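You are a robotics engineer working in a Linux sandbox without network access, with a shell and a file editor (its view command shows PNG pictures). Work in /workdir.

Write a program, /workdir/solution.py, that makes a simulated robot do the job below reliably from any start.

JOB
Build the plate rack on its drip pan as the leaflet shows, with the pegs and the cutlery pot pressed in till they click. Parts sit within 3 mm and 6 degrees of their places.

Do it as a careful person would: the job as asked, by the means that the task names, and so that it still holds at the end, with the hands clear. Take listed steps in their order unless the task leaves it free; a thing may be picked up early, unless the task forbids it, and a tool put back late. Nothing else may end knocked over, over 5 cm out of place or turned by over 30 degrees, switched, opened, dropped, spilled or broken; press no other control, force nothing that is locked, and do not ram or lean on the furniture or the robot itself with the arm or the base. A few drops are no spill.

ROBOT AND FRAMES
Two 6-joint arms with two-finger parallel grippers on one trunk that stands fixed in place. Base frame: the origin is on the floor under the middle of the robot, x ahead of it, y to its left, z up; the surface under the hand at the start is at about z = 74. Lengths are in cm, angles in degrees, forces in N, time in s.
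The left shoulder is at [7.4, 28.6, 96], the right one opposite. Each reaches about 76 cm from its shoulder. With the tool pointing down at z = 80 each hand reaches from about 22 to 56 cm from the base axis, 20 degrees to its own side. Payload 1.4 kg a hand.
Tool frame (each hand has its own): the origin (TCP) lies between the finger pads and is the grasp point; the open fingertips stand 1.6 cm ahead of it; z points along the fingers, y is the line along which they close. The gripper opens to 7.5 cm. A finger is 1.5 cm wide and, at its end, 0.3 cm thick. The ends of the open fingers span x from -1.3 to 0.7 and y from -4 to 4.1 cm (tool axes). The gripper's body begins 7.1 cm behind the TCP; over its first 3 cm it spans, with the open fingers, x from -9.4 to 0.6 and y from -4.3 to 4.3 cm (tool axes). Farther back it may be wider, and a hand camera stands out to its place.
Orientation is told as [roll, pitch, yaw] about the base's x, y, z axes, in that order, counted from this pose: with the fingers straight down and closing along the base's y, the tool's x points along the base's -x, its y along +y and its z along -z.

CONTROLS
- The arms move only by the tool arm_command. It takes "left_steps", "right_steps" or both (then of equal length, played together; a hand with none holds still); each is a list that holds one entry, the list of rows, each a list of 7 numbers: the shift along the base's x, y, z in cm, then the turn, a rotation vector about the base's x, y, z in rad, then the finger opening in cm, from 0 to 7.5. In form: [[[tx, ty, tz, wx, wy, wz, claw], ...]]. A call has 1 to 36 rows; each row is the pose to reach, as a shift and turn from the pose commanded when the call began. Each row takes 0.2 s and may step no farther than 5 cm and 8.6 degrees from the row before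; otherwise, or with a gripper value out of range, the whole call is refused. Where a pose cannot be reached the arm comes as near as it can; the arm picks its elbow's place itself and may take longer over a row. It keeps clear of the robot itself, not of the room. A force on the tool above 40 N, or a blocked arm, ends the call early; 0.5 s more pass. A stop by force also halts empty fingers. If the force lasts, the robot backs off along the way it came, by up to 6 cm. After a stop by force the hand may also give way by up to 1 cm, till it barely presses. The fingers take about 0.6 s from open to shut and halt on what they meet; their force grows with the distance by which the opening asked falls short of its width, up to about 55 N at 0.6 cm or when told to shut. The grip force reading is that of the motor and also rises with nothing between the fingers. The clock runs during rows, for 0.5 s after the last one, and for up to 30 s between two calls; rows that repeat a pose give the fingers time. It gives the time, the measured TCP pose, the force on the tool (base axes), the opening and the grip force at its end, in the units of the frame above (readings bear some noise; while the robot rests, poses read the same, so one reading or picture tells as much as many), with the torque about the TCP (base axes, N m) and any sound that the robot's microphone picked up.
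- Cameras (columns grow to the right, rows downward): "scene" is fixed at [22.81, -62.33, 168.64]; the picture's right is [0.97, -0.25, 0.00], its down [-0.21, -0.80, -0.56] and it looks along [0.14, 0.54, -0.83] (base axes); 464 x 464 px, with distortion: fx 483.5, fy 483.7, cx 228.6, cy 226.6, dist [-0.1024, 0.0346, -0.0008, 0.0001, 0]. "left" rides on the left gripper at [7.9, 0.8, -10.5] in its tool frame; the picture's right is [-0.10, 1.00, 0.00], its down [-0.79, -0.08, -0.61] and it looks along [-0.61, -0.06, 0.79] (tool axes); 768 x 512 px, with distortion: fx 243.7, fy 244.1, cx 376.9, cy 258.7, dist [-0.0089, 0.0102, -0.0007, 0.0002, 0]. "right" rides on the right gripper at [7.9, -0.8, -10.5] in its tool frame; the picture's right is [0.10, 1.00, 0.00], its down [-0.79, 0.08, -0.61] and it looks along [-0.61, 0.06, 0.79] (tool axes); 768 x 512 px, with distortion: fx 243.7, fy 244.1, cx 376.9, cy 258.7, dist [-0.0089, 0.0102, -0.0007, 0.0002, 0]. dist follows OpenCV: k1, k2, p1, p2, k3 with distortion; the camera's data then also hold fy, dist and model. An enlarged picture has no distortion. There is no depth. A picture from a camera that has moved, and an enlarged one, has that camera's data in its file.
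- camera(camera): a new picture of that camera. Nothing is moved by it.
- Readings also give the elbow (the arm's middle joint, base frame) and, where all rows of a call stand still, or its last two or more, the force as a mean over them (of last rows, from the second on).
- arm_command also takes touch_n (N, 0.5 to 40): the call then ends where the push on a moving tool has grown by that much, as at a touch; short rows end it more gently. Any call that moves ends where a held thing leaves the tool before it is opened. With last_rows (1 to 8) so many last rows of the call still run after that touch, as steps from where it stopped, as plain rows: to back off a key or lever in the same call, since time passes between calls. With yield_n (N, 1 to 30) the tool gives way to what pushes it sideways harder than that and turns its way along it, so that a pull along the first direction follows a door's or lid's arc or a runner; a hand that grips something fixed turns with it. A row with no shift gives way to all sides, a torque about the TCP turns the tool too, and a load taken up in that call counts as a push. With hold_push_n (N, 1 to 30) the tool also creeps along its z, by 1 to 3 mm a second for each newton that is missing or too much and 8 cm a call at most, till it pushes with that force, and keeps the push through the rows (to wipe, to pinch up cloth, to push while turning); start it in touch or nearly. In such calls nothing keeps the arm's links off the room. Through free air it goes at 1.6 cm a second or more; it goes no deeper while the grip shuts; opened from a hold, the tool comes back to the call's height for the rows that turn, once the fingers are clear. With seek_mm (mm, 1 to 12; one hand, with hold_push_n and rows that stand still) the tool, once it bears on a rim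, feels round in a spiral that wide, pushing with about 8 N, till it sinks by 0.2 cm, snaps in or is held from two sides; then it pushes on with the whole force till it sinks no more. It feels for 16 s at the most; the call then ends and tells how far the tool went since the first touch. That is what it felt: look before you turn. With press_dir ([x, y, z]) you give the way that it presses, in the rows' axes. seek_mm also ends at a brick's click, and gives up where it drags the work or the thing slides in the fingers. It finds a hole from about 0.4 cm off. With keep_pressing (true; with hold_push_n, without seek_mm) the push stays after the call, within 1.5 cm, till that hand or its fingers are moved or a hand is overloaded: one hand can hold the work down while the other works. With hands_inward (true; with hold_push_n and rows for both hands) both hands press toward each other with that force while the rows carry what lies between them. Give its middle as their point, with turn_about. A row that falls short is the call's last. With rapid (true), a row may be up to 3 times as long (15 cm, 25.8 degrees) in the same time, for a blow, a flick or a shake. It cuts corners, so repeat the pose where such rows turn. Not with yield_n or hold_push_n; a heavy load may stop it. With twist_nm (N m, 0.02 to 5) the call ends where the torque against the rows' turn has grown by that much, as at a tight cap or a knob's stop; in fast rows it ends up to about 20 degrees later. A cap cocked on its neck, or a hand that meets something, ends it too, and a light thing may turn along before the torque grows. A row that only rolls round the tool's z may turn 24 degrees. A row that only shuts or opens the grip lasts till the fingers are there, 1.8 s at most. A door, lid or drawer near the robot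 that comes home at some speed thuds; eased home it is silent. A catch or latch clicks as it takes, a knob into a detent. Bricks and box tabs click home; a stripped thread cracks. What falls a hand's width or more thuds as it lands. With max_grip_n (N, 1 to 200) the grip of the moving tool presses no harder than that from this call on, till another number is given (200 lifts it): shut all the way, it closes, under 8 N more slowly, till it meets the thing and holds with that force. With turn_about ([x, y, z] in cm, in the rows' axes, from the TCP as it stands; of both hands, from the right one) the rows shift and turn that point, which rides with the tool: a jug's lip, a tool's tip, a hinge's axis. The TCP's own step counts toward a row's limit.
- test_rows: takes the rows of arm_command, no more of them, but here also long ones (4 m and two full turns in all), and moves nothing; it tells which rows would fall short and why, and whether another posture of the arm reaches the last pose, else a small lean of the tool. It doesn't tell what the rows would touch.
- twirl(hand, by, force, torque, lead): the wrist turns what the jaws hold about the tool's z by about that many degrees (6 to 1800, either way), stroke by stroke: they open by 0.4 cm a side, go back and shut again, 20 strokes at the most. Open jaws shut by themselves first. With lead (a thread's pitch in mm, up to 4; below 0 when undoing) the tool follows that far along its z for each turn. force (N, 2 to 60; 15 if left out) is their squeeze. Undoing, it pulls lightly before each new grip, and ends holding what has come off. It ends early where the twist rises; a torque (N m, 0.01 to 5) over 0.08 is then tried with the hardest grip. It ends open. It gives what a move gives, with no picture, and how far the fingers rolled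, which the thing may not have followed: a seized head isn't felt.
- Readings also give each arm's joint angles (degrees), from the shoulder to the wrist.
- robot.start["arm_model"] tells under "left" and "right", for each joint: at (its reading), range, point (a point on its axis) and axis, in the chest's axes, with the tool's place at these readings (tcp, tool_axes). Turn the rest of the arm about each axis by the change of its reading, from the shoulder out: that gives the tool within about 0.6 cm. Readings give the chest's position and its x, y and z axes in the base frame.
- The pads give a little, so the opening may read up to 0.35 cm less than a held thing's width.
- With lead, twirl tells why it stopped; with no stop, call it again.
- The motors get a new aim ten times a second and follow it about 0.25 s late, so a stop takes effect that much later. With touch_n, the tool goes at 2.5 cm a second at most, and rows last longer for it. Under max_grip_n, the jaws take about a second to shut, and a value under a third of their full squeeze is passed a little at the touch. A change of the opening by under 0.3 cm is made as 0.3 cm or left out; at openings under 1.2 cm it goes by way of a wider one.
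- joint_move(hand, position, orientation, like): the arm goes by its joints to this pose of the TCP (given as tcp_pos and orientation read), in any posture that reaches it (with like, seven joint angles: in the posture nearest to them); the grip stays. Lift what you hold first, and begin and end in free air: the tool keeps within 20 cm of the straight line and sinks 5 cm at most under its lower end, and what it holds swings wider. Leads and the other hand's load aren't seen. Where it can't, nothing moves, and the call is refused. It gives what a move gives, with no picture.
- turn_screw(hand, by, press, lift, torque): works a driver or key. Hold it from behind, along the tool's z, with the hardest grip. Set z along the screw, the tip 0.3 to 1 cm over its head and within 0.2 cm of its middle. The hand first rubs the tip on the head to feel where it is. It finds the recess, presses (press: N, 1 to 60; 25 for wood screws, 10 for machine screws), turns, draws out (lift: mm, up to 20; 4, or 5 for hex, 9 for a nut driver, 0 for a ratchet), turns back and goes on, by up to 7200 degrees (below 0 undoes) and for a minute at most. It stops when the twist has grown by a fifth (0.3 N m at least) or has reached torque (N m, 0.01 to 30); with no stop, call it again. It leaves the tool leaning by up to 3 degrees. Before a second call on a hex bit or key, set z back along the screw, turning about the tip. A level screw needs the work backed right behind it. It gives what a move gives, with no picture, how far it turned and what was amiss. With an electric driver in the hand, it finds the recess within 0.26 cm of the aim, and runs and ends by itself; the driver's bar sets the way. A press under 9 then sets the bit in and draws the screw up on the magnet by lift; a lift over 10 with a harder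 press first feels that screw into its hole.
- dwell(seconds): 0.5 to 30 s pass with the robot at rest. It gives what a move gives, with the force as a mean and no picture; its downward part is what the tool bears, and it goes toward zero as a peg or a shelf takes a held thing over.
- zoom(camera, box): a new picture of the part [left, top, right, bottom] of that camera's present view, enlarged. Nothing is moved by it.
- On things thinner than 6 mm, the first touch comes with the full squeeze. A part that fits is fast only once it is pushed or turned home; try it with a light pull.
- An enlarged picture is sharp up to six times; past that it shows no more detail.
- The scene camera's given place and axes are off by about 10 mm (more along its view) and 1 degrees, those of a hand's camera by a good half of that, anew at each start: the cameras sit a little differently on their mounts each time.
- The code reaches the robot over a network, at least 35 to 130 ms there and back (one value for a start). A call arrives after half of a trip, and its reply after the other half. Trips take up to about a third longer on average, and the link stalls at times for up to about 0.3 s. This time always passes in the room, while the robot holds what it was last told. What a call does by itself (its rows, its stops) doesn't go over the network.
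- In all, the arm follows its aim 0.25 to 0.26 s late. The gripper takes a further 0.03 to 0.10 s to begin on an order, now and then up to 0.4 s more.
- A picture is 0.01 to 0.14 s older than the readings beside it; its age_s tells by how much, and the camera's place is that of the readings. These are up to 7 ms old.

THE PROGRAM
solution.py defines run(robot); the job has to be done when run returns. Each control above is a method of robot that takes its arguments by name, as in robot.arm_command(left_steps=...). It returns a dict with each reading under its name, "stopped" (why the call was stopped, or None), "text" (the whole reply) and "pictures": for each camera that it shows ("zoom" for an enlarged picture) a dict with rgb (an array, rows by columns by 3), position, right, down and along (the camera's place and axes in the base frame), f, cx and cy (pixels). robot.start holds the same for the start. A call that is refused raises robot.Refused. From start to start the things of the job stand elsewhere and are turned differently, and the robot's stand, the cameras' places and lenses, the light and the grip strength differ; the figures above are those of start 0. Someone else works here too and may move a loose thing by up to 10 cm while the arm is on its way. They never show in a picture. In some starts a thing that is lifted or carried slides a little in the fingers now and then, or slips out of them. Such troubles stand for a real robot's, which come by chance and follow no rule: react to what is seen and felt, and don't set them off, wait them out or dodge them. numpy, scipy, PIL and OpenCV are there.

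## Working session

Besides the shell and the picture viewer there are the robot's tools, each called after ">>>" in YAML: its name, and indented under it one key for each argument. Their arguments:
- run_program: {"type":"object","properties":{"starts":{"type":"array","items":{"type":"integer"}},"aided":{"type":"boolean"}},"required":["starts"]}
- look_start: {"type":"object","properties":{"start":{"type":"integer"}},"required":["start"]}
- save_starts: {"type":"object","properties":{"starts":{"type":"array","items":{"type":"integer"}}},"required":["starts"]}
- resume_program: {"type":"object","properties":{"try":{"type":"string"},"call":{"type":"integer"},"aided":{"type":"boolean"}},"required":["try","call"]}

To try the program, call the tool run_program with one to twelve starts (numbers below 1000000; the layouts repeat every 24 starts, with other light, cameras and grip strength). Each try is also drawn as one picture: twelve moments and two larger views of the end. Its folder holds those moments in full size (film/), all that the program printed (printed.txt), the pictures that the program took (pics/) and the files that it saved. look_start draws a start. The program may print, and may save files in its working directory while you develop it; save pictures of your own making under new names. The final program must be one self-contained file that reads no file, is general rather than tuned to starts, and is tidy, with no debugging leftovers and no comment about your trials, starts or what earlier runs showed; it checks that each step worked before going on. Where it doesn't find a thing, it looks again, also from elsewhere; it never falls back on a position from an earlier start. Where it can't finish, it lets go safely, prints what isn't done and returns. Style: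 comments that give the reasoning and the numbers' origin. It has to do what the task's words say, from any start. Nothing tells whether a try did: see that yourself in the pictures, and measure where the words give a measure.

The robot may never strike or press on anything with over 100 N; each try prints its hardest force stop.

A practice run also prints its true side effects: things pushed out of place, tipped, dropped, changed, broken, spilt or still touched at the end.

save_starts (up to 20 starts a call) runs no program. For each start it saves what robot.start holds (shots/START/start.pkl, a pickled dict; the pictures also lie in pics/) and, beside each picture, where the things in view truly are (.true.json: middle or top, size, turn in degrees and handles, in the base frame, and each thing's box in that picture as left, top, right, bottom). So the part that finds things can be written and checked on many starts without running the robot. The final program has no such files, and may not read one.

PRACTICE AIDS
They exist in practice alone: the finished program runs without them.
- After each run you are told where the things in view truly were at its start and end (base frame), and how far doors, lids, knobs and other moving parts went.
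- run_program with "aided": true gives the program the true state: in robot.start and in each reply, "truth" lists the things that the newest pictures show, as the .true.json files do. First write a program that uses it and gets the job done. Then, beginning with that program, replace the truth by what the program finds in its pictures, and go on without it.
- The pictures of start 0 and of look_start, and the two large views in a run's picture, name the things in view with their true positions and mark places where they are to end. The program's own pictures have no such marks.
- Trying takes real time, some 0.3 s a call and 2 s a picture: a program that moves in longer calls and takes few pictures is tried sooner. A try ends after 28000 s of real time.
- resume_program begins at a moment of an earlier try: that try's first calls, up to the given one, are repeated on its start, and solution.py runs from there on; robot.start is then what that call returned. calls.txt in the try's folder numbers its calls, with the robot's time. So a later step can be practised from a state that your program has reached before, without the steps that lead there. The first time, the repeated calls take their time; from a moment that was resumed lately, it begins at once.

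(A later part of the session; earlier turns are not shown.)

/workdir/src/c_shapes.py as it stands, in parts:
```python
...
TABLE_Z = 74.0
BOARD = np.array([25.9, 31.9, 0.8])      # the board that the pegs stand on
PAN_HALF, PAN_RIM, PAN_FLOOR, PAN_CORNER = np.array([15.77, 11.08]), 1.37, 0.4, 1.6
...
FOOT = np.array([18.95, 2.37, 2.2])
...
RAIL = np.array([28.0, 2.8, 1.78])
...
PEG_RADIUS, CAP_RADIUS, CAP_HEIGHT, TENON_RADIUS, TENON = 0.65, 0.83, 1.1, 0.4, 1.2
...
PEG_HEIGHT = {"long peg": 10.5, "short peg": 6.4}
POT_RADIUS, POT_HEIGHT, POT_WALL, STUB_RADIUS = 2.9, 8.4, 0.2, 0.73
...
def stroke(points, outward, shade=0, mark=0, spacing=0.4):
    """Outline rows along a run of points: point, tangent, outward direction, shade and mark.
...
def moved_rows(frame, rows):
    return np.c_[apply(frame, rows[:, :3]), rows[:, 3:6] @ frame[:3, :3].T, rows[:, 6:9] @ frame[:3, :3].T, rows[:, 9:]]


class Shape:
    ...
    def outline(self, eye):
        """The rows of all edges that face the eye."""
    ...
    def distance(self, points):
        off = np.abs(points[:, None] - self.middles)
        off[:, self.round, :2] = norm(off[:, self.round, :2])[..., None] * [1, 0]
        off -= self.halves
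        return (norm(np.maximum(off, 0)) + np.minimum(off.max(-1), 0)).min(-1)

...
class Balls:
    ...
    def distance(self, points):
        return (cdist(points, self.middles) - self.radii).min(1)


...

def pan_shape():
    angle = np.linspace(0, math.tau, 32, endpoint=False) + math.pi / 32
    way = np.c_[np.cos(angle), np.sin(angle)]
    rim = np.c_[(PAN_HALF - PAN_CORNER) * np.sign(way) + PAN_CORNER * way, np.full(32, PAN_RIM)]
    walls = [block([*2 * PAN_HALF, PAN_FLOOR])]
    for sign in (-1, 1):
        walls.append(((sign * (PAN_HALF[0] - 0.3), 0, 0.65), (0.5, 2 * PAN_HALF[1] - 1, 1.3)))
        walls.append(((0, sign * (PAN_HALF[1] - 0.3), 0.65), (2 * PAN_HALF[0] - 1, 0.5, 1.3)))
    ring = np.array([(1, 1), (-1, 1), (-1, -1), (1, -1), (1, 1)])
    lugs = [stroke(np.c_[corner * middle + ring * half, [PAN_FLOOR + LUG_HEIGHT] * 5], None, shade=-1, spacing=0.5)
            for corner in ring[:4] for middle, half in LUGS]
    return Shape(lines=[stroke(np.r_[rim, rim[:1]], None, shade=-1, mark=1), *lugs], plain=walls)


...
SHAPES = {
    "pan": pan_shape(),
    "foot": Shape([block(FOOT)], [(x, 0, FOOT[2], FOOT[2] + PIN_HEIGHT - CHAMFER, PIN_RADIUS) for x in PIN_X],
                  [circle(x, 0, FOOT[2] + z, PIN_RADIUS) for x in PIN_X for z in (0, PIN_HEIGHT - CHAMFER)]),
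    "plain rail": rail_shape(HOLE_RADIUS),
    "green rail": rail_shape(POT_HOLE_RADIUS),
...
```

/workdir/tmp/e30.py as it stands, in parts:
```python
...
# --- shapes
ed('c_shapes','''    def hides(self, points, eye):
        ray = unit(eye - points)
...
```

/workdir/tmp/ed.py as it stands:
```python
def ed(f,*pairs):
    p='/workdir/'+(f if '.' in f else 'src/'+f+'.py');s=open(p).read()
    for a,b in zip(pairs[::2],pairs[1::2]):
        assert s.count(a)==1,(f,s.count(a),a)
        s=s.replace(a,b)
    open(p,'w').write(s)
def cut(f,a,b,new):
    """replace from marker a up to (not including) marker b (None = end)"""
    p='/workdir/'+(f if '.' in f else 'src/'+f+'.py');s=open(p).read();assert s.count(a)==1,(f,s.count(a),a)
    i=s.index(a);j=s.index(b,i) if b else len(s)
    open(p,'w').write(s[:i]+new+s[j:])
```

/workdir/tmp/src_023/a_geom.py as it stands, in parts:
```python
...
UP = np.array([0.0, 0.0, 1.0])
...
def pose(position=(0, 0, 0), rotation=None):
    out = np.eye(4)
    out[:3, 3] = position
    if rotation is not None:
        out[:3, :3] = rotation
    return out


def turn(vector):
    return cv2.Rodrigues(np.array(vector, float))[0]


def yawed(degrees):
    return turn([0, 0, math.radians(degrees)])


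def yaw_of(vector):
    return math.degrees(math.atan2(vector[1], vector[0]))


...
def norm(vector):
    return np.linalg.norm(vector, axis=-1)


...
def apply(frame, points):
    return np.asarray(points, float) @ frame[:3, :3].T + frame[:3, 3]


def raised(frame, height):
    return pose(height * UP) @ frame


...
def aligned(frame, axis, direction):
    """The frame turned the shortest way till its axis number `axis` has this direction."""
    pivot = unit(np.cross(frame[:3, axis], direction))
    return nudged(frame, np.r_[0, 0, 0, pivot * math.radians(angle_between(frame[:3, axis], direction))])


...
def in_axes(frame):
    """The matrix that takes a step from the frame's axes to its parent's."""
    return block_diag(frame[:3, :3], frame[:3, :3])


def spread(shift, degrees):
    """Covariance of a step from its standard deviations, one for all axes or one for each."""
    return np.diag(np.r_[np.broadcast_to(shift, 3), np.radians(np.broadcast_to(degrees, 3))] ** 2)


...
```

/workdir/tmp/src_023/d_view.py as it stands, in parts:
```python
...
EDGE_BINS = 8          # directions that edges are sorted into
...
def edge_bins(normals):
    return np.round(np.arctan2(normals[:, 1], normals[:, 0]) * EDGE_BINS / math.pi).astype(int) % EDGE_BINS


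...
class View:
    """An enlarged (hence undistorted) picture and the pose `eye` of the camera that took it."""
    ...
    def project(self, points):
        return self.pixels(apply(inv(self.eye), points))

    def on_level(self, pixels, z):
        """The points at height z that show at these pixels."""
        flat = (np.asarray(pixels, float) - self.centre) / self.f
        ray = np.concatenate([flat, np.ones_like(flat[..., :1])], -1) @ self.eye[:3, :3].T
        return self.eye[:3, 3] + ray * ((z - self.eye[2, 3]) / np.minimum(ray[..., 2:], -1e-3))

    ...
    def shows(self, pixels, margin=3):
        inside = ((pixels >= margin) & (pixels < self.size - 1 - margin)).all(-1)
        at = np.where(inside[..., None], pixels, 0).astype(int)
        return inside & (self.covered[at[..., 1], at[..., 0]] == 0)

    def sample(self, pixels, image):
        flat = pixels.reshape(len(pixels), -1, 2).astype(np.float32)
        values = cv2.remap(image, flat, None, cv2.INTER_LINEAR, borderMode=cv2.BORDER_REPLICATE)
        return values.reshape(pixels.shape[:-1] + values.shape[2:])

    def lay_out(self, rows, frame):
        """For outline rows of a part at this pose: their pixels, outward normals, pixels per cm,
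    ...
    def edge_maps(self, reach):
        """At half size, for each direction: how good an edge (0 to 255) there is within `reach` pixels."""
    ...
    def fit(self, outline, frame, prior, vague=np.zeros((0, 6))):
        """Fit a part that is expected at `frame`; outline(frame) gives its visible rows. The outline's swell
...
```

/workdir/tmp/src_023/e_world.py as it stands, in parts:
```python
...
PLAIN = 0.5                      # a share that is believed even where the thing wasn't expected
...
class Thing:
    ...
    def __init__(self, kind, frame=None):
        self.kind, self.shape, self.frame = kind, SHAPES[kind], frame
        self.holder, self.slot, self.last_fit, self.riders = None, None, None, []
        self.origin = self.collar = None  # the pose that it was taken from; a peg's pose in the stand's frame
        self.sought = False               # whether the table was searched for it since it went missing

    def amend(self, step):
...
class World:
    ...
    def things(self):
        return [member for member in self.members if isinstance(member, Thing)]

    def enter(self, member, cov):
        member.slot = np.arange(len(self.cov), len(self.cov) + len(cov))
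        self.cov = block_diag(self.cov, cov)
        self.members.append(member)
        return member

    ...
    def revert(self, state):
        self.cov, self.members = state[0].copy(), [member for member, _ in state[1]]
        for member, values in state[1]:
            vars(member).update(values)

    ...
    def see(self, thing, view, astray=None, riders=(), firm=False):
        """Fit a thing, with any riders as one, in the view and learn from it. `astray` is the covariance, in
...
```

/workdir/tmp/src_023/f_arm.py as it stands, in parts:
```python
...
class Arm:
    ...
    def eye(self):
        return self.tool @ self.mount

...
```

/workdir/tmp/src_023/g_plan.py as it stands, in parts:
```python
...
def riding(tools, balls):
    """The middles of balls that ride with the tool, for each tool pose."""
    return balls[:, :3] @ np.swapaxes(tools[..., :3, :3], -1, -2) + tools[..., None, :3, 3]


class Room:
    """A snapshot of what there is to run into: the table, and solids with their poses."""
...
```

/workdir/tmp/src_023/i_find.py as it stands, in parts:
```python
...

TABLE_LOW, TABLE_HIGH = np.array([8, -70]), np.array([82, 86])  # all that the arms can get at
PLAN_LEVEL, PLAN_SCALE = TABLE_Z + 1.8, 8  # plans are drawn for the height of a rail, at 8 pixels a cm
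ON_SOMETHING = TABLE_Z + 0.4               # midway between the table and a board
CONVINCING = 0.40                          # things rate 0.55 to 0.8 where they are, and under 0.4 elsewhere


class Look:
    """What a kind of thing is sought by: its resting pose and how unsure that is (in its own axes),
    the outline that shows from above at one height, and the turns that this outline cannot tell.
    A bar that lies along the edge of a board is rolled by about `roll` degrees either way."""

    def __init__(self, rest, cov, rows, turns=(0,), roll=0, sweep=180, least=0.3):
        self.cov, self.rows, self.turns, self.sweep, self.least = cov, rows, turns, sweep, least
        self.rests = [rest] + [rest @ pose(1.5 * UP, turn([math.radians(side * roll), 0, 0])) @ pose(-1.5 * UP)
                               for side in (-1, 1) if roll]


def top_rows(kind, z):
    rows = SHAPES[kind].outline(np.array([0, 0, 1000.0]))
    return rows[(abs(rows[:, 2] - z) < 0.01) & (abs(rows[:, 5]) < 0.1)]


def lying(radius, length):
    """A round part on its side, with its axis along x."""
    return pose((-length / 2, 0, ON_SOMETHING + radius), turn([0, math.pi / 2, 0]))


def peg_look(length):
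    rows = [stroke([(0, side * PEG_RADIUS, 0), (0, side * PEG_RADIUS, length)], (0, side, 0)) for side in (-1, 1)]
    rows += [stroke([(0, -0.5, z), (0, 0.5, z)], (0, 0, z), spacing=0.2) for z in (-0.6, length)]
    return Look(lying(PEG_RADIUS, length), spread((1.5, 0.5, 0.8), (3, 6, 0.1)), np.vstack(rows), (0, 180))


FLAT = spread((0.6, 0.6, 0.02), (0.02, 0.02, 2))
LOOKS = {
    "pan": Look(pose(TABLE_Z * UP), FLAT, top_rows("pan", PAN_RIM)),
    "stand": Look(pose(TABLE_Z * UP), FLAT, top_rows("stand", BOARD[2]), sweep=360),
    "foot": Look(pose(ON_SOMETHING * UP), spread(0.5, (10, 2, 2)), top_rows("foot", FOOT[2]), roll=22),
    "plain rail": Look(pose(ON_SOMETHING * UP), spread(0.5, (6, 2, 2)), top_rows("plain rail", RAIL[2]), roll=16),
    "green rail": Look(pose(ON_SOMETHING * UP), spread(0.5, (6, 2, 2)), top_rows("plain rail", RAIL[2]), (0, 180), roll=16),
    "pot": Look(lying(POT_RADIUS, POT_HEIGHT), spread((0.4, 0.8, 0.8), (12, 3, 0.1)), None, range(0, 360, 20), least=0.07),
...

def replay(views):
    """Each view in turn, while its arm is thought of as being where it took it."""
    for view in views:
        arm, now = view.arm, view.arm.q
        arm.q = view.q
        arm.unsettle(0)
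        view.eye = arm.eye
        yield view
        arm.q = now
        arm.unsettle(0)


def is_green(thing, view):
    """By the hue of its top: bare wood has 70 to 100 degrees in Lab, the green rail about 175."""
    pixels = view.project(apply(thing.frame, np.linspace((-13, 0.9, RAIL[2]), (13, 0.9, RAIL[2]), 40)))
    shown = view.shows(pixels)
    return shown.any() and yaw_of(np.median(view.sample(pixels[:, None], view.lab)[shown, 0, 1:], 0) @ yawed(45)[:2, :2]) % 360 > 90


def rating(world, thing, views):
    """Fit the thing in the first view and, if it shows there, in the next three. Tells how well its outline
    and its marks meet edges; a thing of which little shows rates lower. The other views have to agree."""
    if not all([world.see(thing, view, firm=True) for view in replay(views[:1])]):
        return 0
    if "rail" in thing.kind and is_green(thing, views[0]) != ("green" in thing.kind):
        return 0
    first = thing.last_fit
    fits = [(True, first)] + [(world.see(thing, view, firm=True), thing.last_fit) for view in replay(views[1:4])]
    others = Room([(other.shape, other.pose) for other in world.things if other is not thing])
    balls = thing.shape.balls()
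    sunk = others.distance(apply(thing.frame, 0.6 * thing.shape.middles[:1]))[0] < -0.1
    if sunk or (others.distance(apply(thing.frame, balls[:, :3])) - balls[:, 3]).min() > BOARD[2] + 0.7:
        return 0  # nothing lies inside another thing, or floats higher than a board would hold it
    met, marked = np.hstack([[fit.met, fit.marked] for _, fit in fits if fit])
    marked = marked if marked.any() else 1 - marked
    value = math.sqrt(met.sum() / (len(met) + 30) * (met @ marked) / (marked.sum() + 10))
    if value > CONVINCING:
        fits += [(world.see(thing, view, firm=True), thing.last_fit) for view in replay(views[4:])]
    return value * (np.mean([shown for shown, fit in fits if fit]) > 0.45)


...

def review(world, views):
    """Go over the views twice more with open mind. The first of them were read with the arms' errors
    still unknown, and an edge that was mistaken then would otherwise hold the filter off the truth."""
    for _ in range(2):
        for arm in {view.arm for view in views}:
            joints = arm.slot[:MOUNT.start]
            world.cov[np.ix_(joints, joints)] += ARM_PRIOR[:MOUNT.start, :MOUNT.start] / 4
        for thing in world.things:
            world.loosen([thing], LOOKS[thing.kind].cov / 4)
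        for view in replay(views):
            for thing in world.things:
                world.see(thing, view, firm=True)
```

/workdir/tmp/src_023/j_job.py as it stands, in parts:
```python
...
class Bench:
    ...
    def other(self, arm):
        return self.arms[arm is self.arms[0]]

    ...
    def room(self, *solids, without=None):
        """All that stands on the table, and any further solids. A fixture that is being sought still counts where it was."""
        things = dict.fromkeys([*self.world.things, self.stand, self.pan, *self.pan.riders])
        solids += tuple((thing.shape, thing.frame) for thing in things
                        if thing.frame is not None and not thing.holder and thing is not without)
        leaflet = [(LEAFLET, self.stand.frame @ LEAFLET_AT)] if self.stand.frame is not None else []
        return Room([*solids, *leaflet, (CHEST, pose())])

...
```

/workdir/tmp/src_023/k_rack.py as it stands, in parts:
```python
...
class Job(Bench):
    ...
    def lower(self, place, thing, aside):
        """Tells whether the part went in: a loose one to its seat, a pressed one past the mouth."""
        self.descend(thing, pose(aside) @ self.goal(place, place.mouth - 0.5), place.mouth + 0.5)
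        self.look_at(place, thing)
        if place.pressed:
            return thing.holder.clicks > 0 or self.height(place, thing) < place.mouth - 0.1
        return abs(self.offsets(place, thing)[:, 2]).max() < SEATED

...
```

```bash
cd /workdir; cat > tmp/e40.py <<'E'
from ed import *
cut('i_find','TABLE_LOW, TABLE_HIGH =','def replay(views):','''TABLE_LOW, TABLE_HIGH = np.array([8, -70]), np.array([82, 86])  # all that the arms can get at
PLAN_LEVEL, PLAN_SCALE = TABLE_Z + 1.8, 8  # plans are drawn for the height of a rail, at 8 pixels a cm
ON_SOMETHING = TABLE_Z + 0.4               # midway between the table and a board
RISES = np.arange(-0.4, 4.5, 0.6)          # cm from there to where a part may lie, up to the top of the rails
CLUTTER = 64                               # of 255: how well lines meet edges or ridges by chance
CONVINCING = 0.40                          # things rate 0.55 to 0.8 where they are, and under 0.4 elsewhere


def edge_cues(plan):
    return plan.edge_maps(4)


def ridge_cues(plan):
    """Like the edge maps: how much more orange each spot is than both its sides, 1.1 cm off. A peg is
    more so than the board by 7 or more in any light, and by 35 than the pan or the table."""
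    tint, layers = cv2.GaussianBlur(plan.lab @ np.float32([0, 0.34, 0.94]), (0, 0), 2)[::2, ::2], []
    for angle in np.arange(EDGE_BINS) * math.pi / EDGE_BINS:
        aside = 1.1 * PLAN_SCALE / 2 * np.array([math.sin(angle), math.cos(angle)])
        sides = [ndimage.shift(tint, sign * aside, order=1, mode="nearest") for sign in (-1, 1)]
        contrast = np.maximum(0, tint - np.maximum(*sides))
        layers.append(255 * contrast / (contrast + 5))
    return np.uint8(layers)


def dot_cues(plan):
    """How thickly small dark dots lie, for every fourth pixel: the pot is known by its holes."""
    light = cv2.GaussianBlur(plan.lab[..., 0], (0, 0), 0.7)
    xx, yy, xy = (cv2.Sobel(light, -1, *order, scale=0.25) for order in ((2, 0), (0, 2), (1, 1)))
    hollow = np.maximum(0, (xx + yy) / 2 - np.hypot((xx - yy) / 2, xy)) ** 2 * (plan.covered == 0)
    return cv2.GaussianBlur(hollow / (hollow + 4), (0, 0), 1.5 * PLAN_SCALE)[None, ::4, ::4]


class Look:
    """What a kind of thing is sought by: its resting poses, the likeliest first, and how unsure they are (in its
    own axes); the lines that show from above at one height, and the cues that they meet there; the turns
    that these lines cannot tell; and the tilts (degrees) at which it may lie on other things."""

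    def __init__(self, rests, cov, rows, cues=edge_cues, turns=(0,), tilts=(), sweep=180, least=0.3):
        self.rests, self.cov, self.rows, self.cues = rests, cov, rows, cues
        self.turns, self.tilts, self.sweep, self.least = turns, tilts, sweep, least


def top_rows(kind, z):
    rows = SHAPES[kind].outline(np.array([0, 0, 1000.0]))
    return rows[(abs(rows[:, 2] - z) < 0.01) & (abs(rows[:, 5]) < 0.1)]


def lying(radius, middle):
    """A round part on its side, with its axis along x and the point `middle` of that axis over the origin."""
    return pose((-middle, 0, ON_SOMETHING + radius), turn([0, math.pi / 2, 0]))


def bar_look(kind, size, roll, turns=(0,)):
    """A bar lies flat, or rolled by about `roll` degrees along the edge of a board, or on its side after a fall."""
    rolled = [pose(1.5 * UP, turn([math.radians(side * roll), 0, 0])) @ pose(-1.5 * UP) for side in (0, -1, 1)]
    rests = [raised(rest, ON_SOMETHING) for rest in rolled + [on_side(size, side) for side in (-1, 1)]]
    return Look(rests, spread(0.5, (0.4 * roll, 2, 2)), top_rows(kind, size[2]), turns=turns, tilts=(0, 4, -4, 8, -8, 13, -13, 20, -20))


def peg_look(wood):
    """By the length of its bare wood. It may lean on the pot or on the pegs that still stand."""
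    return Look([lying(PEG_RADIUS, (wood - TENON) / 2)], spread((0.5, 0.4, 1.0), (4, 6, 0.1)), stroke([(0, 0, -TENON), (0, 0, wood)], (0, 1, 0)),
                ridge_cues, (0, 180), (0, 7, -7, 14, -14, 22, -22, 32, -32, 45, -45))


FLAT = spread((0.6, 0.6, 0.02), (0.02, 0.02, 2))
LOOKS = {
    "pan": Look([pose(TABLE_Z * UP)], FLAT, top_rows("pan", PAN_RIM)),
    "stand": Look([pose(TABLE_Z * UP)], FLAT, top_rows("stand", BOARD[2]), sweep=360),
    "foot": bar_look("foot", FOOT, 22),
    "plain rail": bar_look("plain rail", RAIL, 16),
    "green rail": bar_look("plain rail", RAIL, 16, (0, 180)),
    "long peg": peg_look(PEG_HEIGHT["long peg"]),
    "short peg": peg_look(PEG_HEIGHT["short peg"] - CAP_HEIGHT),
    "pot": Look([lying(POT_RADIUS, POT_HEIGHT / 2)], spread((0.4, 0.8, 0.8), (12, 3, 0.1)), None, dot_cues, range(0, 360, 20), least=0.07),
}


def plan_of(view, solids, cues):
    """The view as from a camera in the same place that looks straight down, so that a flat outline
    looks alike wherever it lies. The known solids are masked, except the flat ones that others lie on."""
    foot = view.eye[:2, 3]
    low, high = np.maximum(TABLE_LOW, foot.round() - 48), np.minimum(TABLE_HIGH, foot.round() + 48)
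    x, y = np.meshgrid(np.arange(low[0], high[0], 1 / PLAN_SCALE), np.arange(high[1], low[1], -1 / PLAN_SCALE))
    pixels = view.project(np.dstack([x, y, 0 * x + PLAN_LEVEL]))
    plan = View({"rgb": view.sample(pixels, view.rgb), "f": PLAN_SCALE * (view.eye[2, 3] - PLAN_LEVEL),
                 "cx": PLAN_SCALE * (foot[0] - low[0]), "cy": PLAN_SCALE * (high[1] - foot[1])},
                pose(view.eye[:3, 3], np.diag([1, -1, -1])))
    plan.faint, plan.covered = view.faint, np.uint8(~view.shows(pixels))
    corners = np.array(list(itertools.product((-1, 1), repeat=3)))
    for shape, frame in solids:
        for middle, half in zip(shape.middles, shape.halves):
            points = np.minimum(apply(frame, middle + corners * (half + 0.15)), [np.inf, np.inf, view.eye[2, 3] - 8])
            if half[2] > 0.5:
                cv2.fillConvexPoly(plan.covered, cv2.convexHull(plan.project(points).astype(np.int32)), 1)
    plan.cues = cues(plan)
    del plan.rgb, plan.lab, plan.maps  # some twenty plans are kept at once
    return plan


def line_scores(look, plan, yaws):
    """How well the lines meet their cues, for each yaw and every fourth pixel. What is masked gets
    the score of plain clutter, so that a thing is neither lost nor made up there."""
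    pad, (height, width) = 25 * PLAN_SCALE // 2, plan.cues.shape[1:]
    maps = np.pad(np.where(plan.covered[::2, ::2], np.uint8(CLUTTER), plan.cues), ((0, 0), (pad, pad), (pad, pad)),
                  constant_values=CLUTTER)
    rows = look.rows[::len(look.rows) // 110 + 1]
    scores = np.zeros((len(yaws), height // 2, width // 2), np.float32)
    for score, yaw in zip(scores, yaws):
        at, normal, _, _ = plan.lay_out(rows, pose((*plan.eye[:2, 3], 0), yawed(yaw)) @ look.rests[0])
        for layer, (x, y) in zip(edge_bins(normal), np.round((at - plan.centre) / 2).astype(int).clip(-pad, pad) + pad):
            score += maps[layer, y:y + height:2, x:x + width:2]
    return scores / (255 * len(rows))


def sightings(look, plan, count):
    """The best few spots in the plan, as scores and poses on the floor."""
    yaws = np.arange(0, look.sweep, 3.0)
    scores = plan.cues if look.rows is None else line_scores(look, plan, yaws)
    level = apply(look.rests[0], (0, 0, 0) if look.rows is None else look.rows[0, :3])[2]
    peaks = np.argwhere((scores == ndimage.maximum_filter(scores, (7, 5, 5), mode="wrap")) & (scores > look.least))
    return [(scores[k, y, x], pose((*plan.on_level((4 * x + 0.5, 4 * y + 0.5), level)[:2], 0), yawed(yaws[k])))
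            for k, y, x in peaks[np.argsort(-scores[tuple(peaks.T)])[:count]]]


def lifted(look, spot, eye, plans):
    """One view can't tell how high a sighting lies or how it slopes, so it is slid and tilted along
    the eye's lines of sight. Returns the best score over all the plans, and the spot that has it."""
    rows = moved_rows(look.rests[0], look.rows[::len(look.rows) // 45 + 1])
    level, along = rows[0, 2], spot[:3, 0]
    middle = apply(spot, level * UP)
    sight = (eye - middle) / (eye - middle)[2]
    upward, moves = sight - (sight @ along) * along, np.array(list(itertools.product(RISES, np.radians(look.tilts))))
    spots = np.array([aligned(pose(middle + rise * sight, yawed(yaw_of(way))), 0, way) @ pose(-level * UP)
                      for rise, tilt in moves for way in [along + math.tan(tilt) * upward]])
    points, ahead = riding(spots, rows), riding(spots, rows[:, :3] + 0.1 * rows[:, 3:6])
    met, count = 0, 1.5  # what shows in few views scores less
    for plan in plans:
        at = plan.project(points)
        layers = edge_bins((plan.project(ahead) - at).reshape(-1, 2)[:, ::-1] * [1, -1]).reshape(at.shape[:2])
        weight = plan.shows(at) * min(1, 40 / norm(plan.eye[:3, 3] - middle)) ** 2  # far views are blurred
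        x, y = np.moveaxis(at.clip(0, plan.size - 1).astype(int) // 2, -1, 0)
        met, count = met + (weight * (plan.cues[layers, y, x] - float(CLUTTER))).mean(1), count + weight.mean(1)
    # Lying flat and low is the likeliest, and nothing reaches into the table.
    scores = met / count / 255 - abs(moves) @ [0.008, 0.08] - (points[..., 2].min(1) < level - 0.8)
    return scores.max(), spots[scores.argmax()]


''')
cut('i_find','def rating(world, thing, views):','def review(world, views):','''def rating(world, thing, views, room):
    """Fit the thing in the first view and, if it shows there, in the next three. Tells how well its outline
    and its marks meet edges; a thing of which little shows rates lower. The other views have to agree."""
    if not all([world.see(thing, view, firm=True) for view in replay(views[:1])]):
        return 0
    if "rail" in thing.kind and is_green(thing, views[0]) != ("green" in thing.kind):
        return 0
    first = thing.last_fit
    fits = [(True, first)] + [(world.see(thing, view, firm=True), thing.last_fit) for view in replay(views[1:4])]
    balls = thing.shape.balls()
    sunk = room.distance(apply(thing.frame, 0.6 * thing.shape.middles[:1]))[0] < -0.1
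    if sunk or (room.distance(apply(thing.frame, balls[:, :3])) - balls[:, 3]).min() > BOARD[2] + 0.7:
        return 0  # nothing lies inside another thing, or floats higher than a board would hold it
    met, marked = np.hstack([[fit.met, fit.marked] for _, fit in fits if fit])
    marked = marked if marked.any() else 1 - marked
    value = math.sqrt(met.sum() / (len(met) + 30) * (met @ marked) / (marked.sum() + 10))
    if value > CONVINCING:
        fits += [(world.see(thing, view, firm=True), thing.last_fit) for view in replay(views[4:])]
    return value * (np.mean([shown for shown, fit in fits if fit]) > 0.45)


def candidates(look, views, solids):
    """Distinct spots, the likeliest first, each with the view that showed it and the others, the nearest first."""
    plans = [plan_of(view, solids, look.cues) for view in replay(views)]
    seen = [(*(lifted(look, spot, plan.eye[:3, 3], plans) if look.tilts else (score, spot)), view)
            for view, plan in zip(views, plans) for score, spot in sightings(look, plan, 8)]
    taken = []
    for _, spot, view in sorted(seen, key=lambda sighting: -sighting[0]):
        middle = apply(spot, PLAN_LEVEL * UP)
        if sum(norm(middle - other) < 2.5 and abs(way @ spot[:3, 1]) < 0.12 for other, way in taken) < 2:
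            taken.append((middle, spot[:3, 0]))
            yield spot, sorted(views, key=lambda other: (other is not view, not other.shows(other.project(middle), 20),
                                                         norm(other.eye[:3, 3] - middle)))


def find(world, thing, views, solids):
    """Enter the thing where the views show its kind best, among the known solids; tells whether they do show it."""
    look, before, last = LOOKS[thing.kind], world.state(), thing.frame
    spots, best, state = list(itertools.islice(candidates(look, views, solids), 12)), 0, None
    for rest in look.rests:
        for count, ((spot, order), yaw) in enumerate(itertools.product(spots, look.turns), 1):
            thing.frame = frame = spot @ pose(rotation=yawed(yaw)) @ rest
            world.enter(thing, in_axes(frame) @ look.cov @ in_axes(frame).T + spread((0.5, 0.5, 0), 0))
            value = rating(world, thing, order, Room(solids))
            trust = value * 0.75 ** sum(norm(thing.frame[:3, 3] - point) < 2 for point in thing.given_up)
            if value > CONVINCING and trust > best:
                best, state = trust, world.state()
            world.revert(before)
            if best > CONVINCING and count >= 6 and yaw == look.turns[-1]:
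                break
        if best > PLAIN:
            break
    thing.frame = last
    world.revert(state or before)
    return state is not None


def agreement(world, views):
    """How many outline points of all the known things meet edges in the views."""
    return sum(thing.last_fit.score for view in replay(views) for thing in world.things if world.see(thing, view, firm=True))


''')
ed('e_world','''        self.sought = False               # whether the table was searched for it since it went missing
''','''        self.searches = 0                 # how often the table was searched for it since it went missing
        self.given_up = []                # where it was thought to be, but could not be seen or taken
''')
ed('c_shapes','''def pan_shape():''','''def on_side(size, side):
    """The pose of a bar that has rolled onto one side, in the frame of one that lies flat there."""
    return pose(size[1] / 2 * UP, turn([side * math.pi / 2, 0, 0])) @ pose(-size[2] / 2 * UP)


def pan_shape():''')
E
cd tmp; python e40.py
```

```text
(no output)
```

```bash
cd /workdir; wc -l src/*; cat src/i_find.py
```

```text
   104 src/a_geom.py
    92 src/b_kin.py
   232 src/c_shapes.py
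   177 src/d_view.py
   207 src/e_world.py
   203 src/f_arm.py
    88 src/g_plan.py
   156 src/h_grasp.py
   247 src/i_find.py
   266 src/j_job.py
   466 src/k_rack.py
  2238 total


# ---------------------------------------------------------------------------------------------
# Finding a thing whose place is unknown
# ---------------------------------------------------------------------------------------------

TABLE_LOW, TABLE_HIGH = np.array([8, -70]), np.array([82, 86])  # all that the arms can get at
PLAN_LEVEL, PLAN_SCALE = TABLE_Z + 1.8, 8  # plans are drawn for the height of a rail, at 8 pixels a cm
ON_SOMETHING = TABLE_Z + 0.4               # midway between the table and a board
RISES = np.arange(-0.4, 4.5, 0.6)          # cm from there to where a part may lie, up to the top of the rails
CLUTTER = 64                               # of 255: how well lines meet edges or ridges by chance
CONVINCING = 0.40                          # things rate 0.55 to 0.8 where they are, and under 0.4 elsewhere


def edge_cues(plan):
    return plan.edge_maps(4)


def ridge_cues(plan):
    """Like the edge maps: how much more orange each spot is than both its sides, 1.1 cm off. A peg is
    more so than the board by 7 or more in any light, and by 35 than the pan or the table."""
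    tint, layers = cv2.GaussianBlur(plan.lab @ np.float32([0, 0.34, 0.94]), (0, 0), 2)[::2, ::2], []
    for angle in np.arange(EDGE_BINS) * math.pi / EDGE_BINS:
        aside = 1.1 * PLAN_SCALE / 2 * np.array([math.sin(angle), math.cos(angle)])
        sides = [ndimage.shift(tint, sign * aside, order=1, mode="nearest") for sign in (-1, 1)]
        contrast = np.maximum(0, tint - np.maximum(*sides))
        layers.append(255 * contrast / (contrast + 5))
    return np.uint8(layers)


def dot_cues(plan):
    """How thickly small dark dots lie, for every fourth pixel: the pot is known by its holes."""
    light = cv2.GaussianBlur(plan.lab[..., 0], (0, 0), 0.7)
    xx, yy, xy = (cv2.Sobel(light, -1, *order, scale=0.25) for order in ((2, 0), (0, 2), (1, 1)))
    hollow = np.maximum(0, (xx + yy) / 2 - np.hypot((xx - yy) / 2, xy)) ** 2 * (plan.covered == 0)
    return cv2.GaussianBlur(hollow / (hollow + 4), (0, 0), 1.5 * PLAN_SCALE)[None, ::4, ::4]


class Look:
    """What a kind of thing is sought by: its resting poses, the likeliest first, and how unsure they are (in its
    own axes); the lines that show from above at one height, and the cues that they meet there; the turns
    that these lines cannot tell; and the tilts (degrees) at which it may lie on other things."""

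    def __init__(self, rests, cov, rows, cues=edge_cues, turns=(0,), tilts=(), sweep=180, least=0.3):
        self.rests, self.cov, self.rows, self.cues = rests, cov, rows, cues
        self.turns, self.tilts, self.sweep, self.least = turns, tilts, sweep, least


def top_rows(kind, z):
    rows = SHAPES[kind].outline(np.array([0, 0, 1000.0]))
    return rows[(abs(rows[:, 2] - z) < 0.01) & (abs(rows[:, 5]) < 0.1)]


def lying(radius, middle):
    """A round part on its side, with its axis along x and the point `middle` of that axis over the origin."""
    return pose((-middle, 0, ON_SOMETHING + radius), turn([0, math.pi / 2, 0]))


def bar_look(kind, size, roll, turns=(0,)):
    """A bar lies flat, or rolled by about `roll` degrees along the edge of a board, or on its side after a fall."""
    rolled = [pose(1.5 * UP, turn([math.radians(side * roll), 0, 0])) @ pose(-1.5 * UP) for side in (0, -1, 1)]
    rests = [raised(rest, ON_SOMETHING) for rest in rolled + [on_side(size, side) for side in (-1, 1)]]
    return Look(rests, spread(0.5, (0.4 * roll, 2, 2)), top_rows(kind, size[2]), turns=turns, tilts=(0, 4, -4, 8, -8, 13, -13, 20, -20))


def peg_look(wood):
    """By the length of its bare wood. It may lean on the pot or on the pegs that still stand."""
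    return Look([lying(PEG_RADIUS, (wood - TENON) / 2)], spread((0.5, 0.4, 1.0), (4, 6, 0.1)), stroke([(0, 0, -TENON), (0, 0, wood)], (0, 1, 0)),
                ridge_cues, (0, 180), (0, 7, -7, 14, -14, 22, -22, 32, -32, 45, -45))


FLAT = spread((0.6, 0.6, 0.02), (0.02, 0.02, 2))
LOOKS = {
    "pan": Look([pose(TABLE_Z * UP)], FLAT, top_rows("pan", PAN_RIM)),
    "stand": Look([pose(TABLE_Z * UP)], FLAT, top_rows("stand", BOARD[2]), sweep=360),
    "foot": bar_look("foot", FOOT, 22),
    "plain rail": bar_look("plain rail", RAIL, 16),
    "green rail": bar_look("plain rail", RAIL, 16, (0, 180)),
    "long peg": peg_look(PEG_HEIGHT["long peg"]),
    "short peg": peg_look(PEG_HEIGHT["short peg"] - CAP_HEIGHT),
    "pot": Look([lying(POT_RADIUS, POT_HEIGHT / 2)], spread((0.4, 0.8, 0.8), (12, 3, 0.1)), None, dot_cues, range(0, 360, 20), least=0.07),
}


def plan_of(view, solids, cues):
    """The view as from a camera in the same place that looks straight down, so that a flat outline
    looks alike wherever it lies. The known solids are masked, except the flat ones that others lie on."""
    foot = view.eye[:2, 3]
    low, high = np.maximum(TABLE_LOW, foot.round() - 48), np.minimum(TABLE_HIGH, foot.round() + 48)
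    x, y = np.meshgrid(np.arange(low[0], high[0], 1 / PLAN_SCALE), np.arange(high[1], low[1], -1 / PLAN_SCALE))
    pixels = view.project(np.dstack([x, y, 0 * x + PLAN_LEVEL]))
    plan = View({"rgb": view.sample(pixels, view.rgb), "f": PLAN_SCALE * (view.eye[2, 3] - PLAN_LEVEL),
                 "cx": PLAN_SCALE * (foot[0] - low[0]), "cy": PLAN_SCALE * (high[1] - foot[1])},
                pose(view.eye[:3, 3], np.diag([1, -1, -1])))
    plan.faint, plan.covered = view.faint, np.uint8(~view.shows(pixels))
    corners = np.array(list(itertools.product((-1, 1), repeat=3)))
    for shape, frame in solids:
        for middle, half in zip(shape.middles, shape.halves):
            points = np.minimum(apply(frame, middle + corners * (half + 0.15)), [np.inf, np.inf, view.eye[2, 3] - 8])
            if half[2] > 0.5:
                cv2.fillConvexPoly(plan.covered, cv2.convexHull(plan.project(points).astype(np.int32)), 1)
    plan.cues = cues(plan)
    del plan.rgb, plan.lab, plan.maps  # some twenty plans are kept at once
    return plan


def line_scores(look, plan, yaws):
    """How well the lines meet their cues, for each yaw and every fourth pixel. What is masked gets
    the score of plain clutter, so that a thing is neither lost nor made up there."""
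    pad, (height, width) = 25 * PLAN_SCALE // 2, plan.cues.shape[1:]
    maps = np.pad(np.where(plan.covered[::2, ::2], np.uint8(CLUTTER), plan.cues), ((0, 0), (pad, pad), (pad, pad)),
                  constant_values=CLUTTER)
    rows = look.rows[::len(look.rows) // 110 + 1]
    scores = np.zeros((len(yaws), height // 2, width // 2), np.float32)
    for score, yaw in zip(scores, yaws):
        at, normal, _, _ = plan.lay_out(rows, pose((*plan.eye[:2, 3], 0), yawed(yaw)) @ look.rests[0])
        for layer, (x, y) in zip(edge_bins(normal), np.round((at - plan.centre) / 2).astype(int).clip(-pad, pad) + pad):
            score += maps[layer, y:y + height:2, x:x + width:2]
    return scores / (255 * len(rows))


def sightings(look, plan, count):
    """The best few spots in the plan, as scores and poses on the floor."""
    yaws = np.arange(0, look.sweep, 3.0)
    scores = plan.cues if look.rows is None else line_scores(look, plan, yaws)
    level = apply(look.rests[0], (0, 0, 0) if look.rows is None else look.rows[0, :3])[2]
    peaks = np.argwhere((scores == ndimage.maximum_filter(scores, (7, 5, 5), mode="wrap")) & (scores > look.least))
    return [(scores[k, y, x], pose((*plan.on_level((4 * x + 0.5, 4 * y + 0.5), level)[:2], 0), yawed(yaws[k])))
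            for k, y, x in peaks[np.argsort(-scores[tuple(peaks.T)])[:count]]]


def lifted(look, spot, eye, plans):
    """One view can't tell how high a sighting lies or how it slopes, so it is slid and tilted along
    the eye's lines of sight. Returns the best score over all the plans, and the spot that has it."""
    rows = moved_rows(look.rests[0], look.rows[::len(look.rows) // 45 + 1])
    level, along = rows[0, 2], spot[:3, 0]
    middle = apply(spot, level * UP)
    sight = (eye - middle) / (eye - middle)[2]
    upward, moves = sight - (sight @ along) * along, np.array(list(itertools.product(RISES, np.radians(look.tilts))))
    spots = np.array([aligned(pose(middle + rise * sight, yawed(yaw_of(way))), 0, way) @ pose(-level * UP)
                      for rise, tilt in moves for way in [along + math.tan(tilt) * upward]])
    points, ahead = riding(spots, rows), riding(spots, rows[:, :3] + 0.1 * rows[:, 3:6])
    met, count = 0, 1.5  # what shows in few views scores less
    for plan in plans:
        at = plan.project(points)
        layers = edge_bins((plan.project(ahead) - at).reshape(-1, 2)[:, ::-1] * [1, -1]).reshape(at.shape[:2])
        weight = plan.shows(at) * min(1, 40 / norm(plan.eye[:3, 3] - middle)) ** 2  # far views are blurred
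        x, y = np.moveaxis(at.clip(0, plan.size - 1).astype(int) // 2, -1, 0)
        met, count = met + (weight * (plan.cues[layers, y, x] - float(CLUTTER))).mean(1), count + weight.mean(1)
    # Lying flat and low is the likeliest, and nothing reaches into the table.
    scores = met / count / 255 - abs(moves) @ [0.008, 0.08] - (points[..., 2].min(1) < level - 0.8)
    return scores.max(), spots[scores.argmax()]


def replay(views):
    """Each view in turn, while its arm is thought of as being where it took it."""
    for view in views:
        arm, now = view.arm, view.arm.q
        arm.q = view.q
        arm.unsettle(0)
        view.eye = arm.eye
        yield view
        arm.q = now
        arm.unsettle(0)


def is_green(thing, view):
    """By the hue of its top: bare wood has 70 to 100 degrees in Lab, the green rail about 175."""
    pixels = view.project(apply(thing.frame, np.linspace((-13, 0.9, RAIL[2]), (13, 0.9, RAIL[2]), 40)))
    shown = view.shows(pixels)
    return shown.any() and yaw_of(np.median(view.sample(pixels[:, None], view.lab)[shown, 0, 1:], 0) @ yawed(45)[:2, :2]) % 360 > 90


def rating(world, thing, views, room):
    """Fit the thing in the first view and, if it shows there, in the next three. Tells how well its outline
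    and its marks meet edges; a thing of which little shows rates lower. The other views have to agree."""
    if not all([world.see(thing, view, firm=True) for view in replay(views[:1])]):
        return 0
    if "rail" in thing.kind and is_green(thing, views[0]) != ("green" in thing.kind):
        return 0
    first = thing.last_fit
    fits = [(True, first)] + [(world.see(thing, view, firm=True), thing.last_fit) for view in replay(views[1:4])]
    balls = thing.shape.balls()
    sunk = room.distance(apply(thing.frame, 0.6 * thing.shape.middles[:1]))[0] < -0.1
    if sunk or (room.distance(apply(thing.frame, balls[:, :3])) - balls[:, 3]).min() > BOARD[2] + 0.7:
        return 0  # nothing lies inside another thing, or floats higher than a board would hold it
    met, marked = np.hstack([[fit.met, fit.marked] for _, fit in fits if fit])
    marked = marked if marked.any() else 1 - marked
    value = math.sqrt(met.sum() / (len(met) + 30) * (met @ marked) / (marked.sum() + 10))
    if value > CONVINCING:
        fits += [(world.see(thing, view, firm=True), thing.last_fit) for view in replay(views[4:])]
    return value * (np.mean([shown for shown, fit in fits if fit]) > 0.45)


def candidates(look, views, solids):
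    """Distinct spots, the likeliest first, each with the view that showed it and the others, the nearest first."""
    plans = [plan_of(view, solids, look.cues) for view in replay(views)]
    seen = [(*(lifted(look, spot, plan.eye[:3, 3], plans) if look.tilts else (score, spot)), view)
            for view, plan in zip(views, plans) for score, spot in sightings(look, plan, 8)]
    taken = []
    for _, spot, view in sorted(seen, key=lambda sighting: -sighting[0]):
        middle = apply(spot, PLAN_LEVEL * UP)
        if sum(norm(middle - other) < 2.5 and abs(way @ spot[:3, 1]) < 0.12 for other, way in taken) < 2:
            taken.append((middle, spot[:3, 0]))
            yield spot, sorted(views, key=lambda other: (other is not view, not other.shows(other.project(middle), 20),
                                                         norm(other.eye[:3, 3] - middle)))


def find(world, thing, views, solids):
    """Enter the thing where the views show its kind best, among the known solids; tells whether they do show it."""
    look, before, last = LOOKS[thing.kind], world.state(), thing.frame
    spots, best, state = list(itertools.islice(candidates(look, views, solids), 12)), 0, None
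    for rest in look.rests:
        for count, ((spot, order), yaw) in enumerate(itertools.product(spots, look.turns), 1):
            thing.frame = frame = spot @ pose(rotation=yawed(yaw)) @ rest
            world.enter(thing, in_axes(frame) @ look.cov @ in_axes(frame).T + spread((0.5, 0.5, 0), 0))
            value = rating(world, thing, order, Room(solids))
            trust = value * 0.75 ** sum(norm(thing.frame[:3, 3] - point) < 2 for point in thing.given_up)
            if value > CONVINCING and trust > best:
                best, state = trust, world.state()
            world.revert(before)
            if best > CONVINCING and count >= 6 and yaw == look.turns[-1]:
                break
        if best > PLAIN:
            break
    thing.frame = last
    world.revert(state or before)
    return state is not None


def agreement(world, views):
    """How many outline points of all the known things meet edges in the views."""
    return sum(thing.last_fit.score for view in replay(views) for thing in world.things if world.see(thing, view, firm=True))


def review(world, views):
    """Go over the views twice more with open mind. The first of them were read with the arms' errors
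    still unknown, and an edge that was mistaken then would otherwise hold the filter off the truth."""
    for _ in range(2):
        for arm in {view.arm for view in views}:
            joints = arm.slot[:MOUNT.start]
            world.cov[np.ix_(joints, joints)] += ARM_PRIOR[:MOUNT.start, :MOUNT.start] / 4
        for thing in world.things:
            world.loosen([thing], LOOKS[thing.kind].cov / 4)
        for view in replay(views):
            for thing in world.things:
                world.see(thing, view, firm=True)
```

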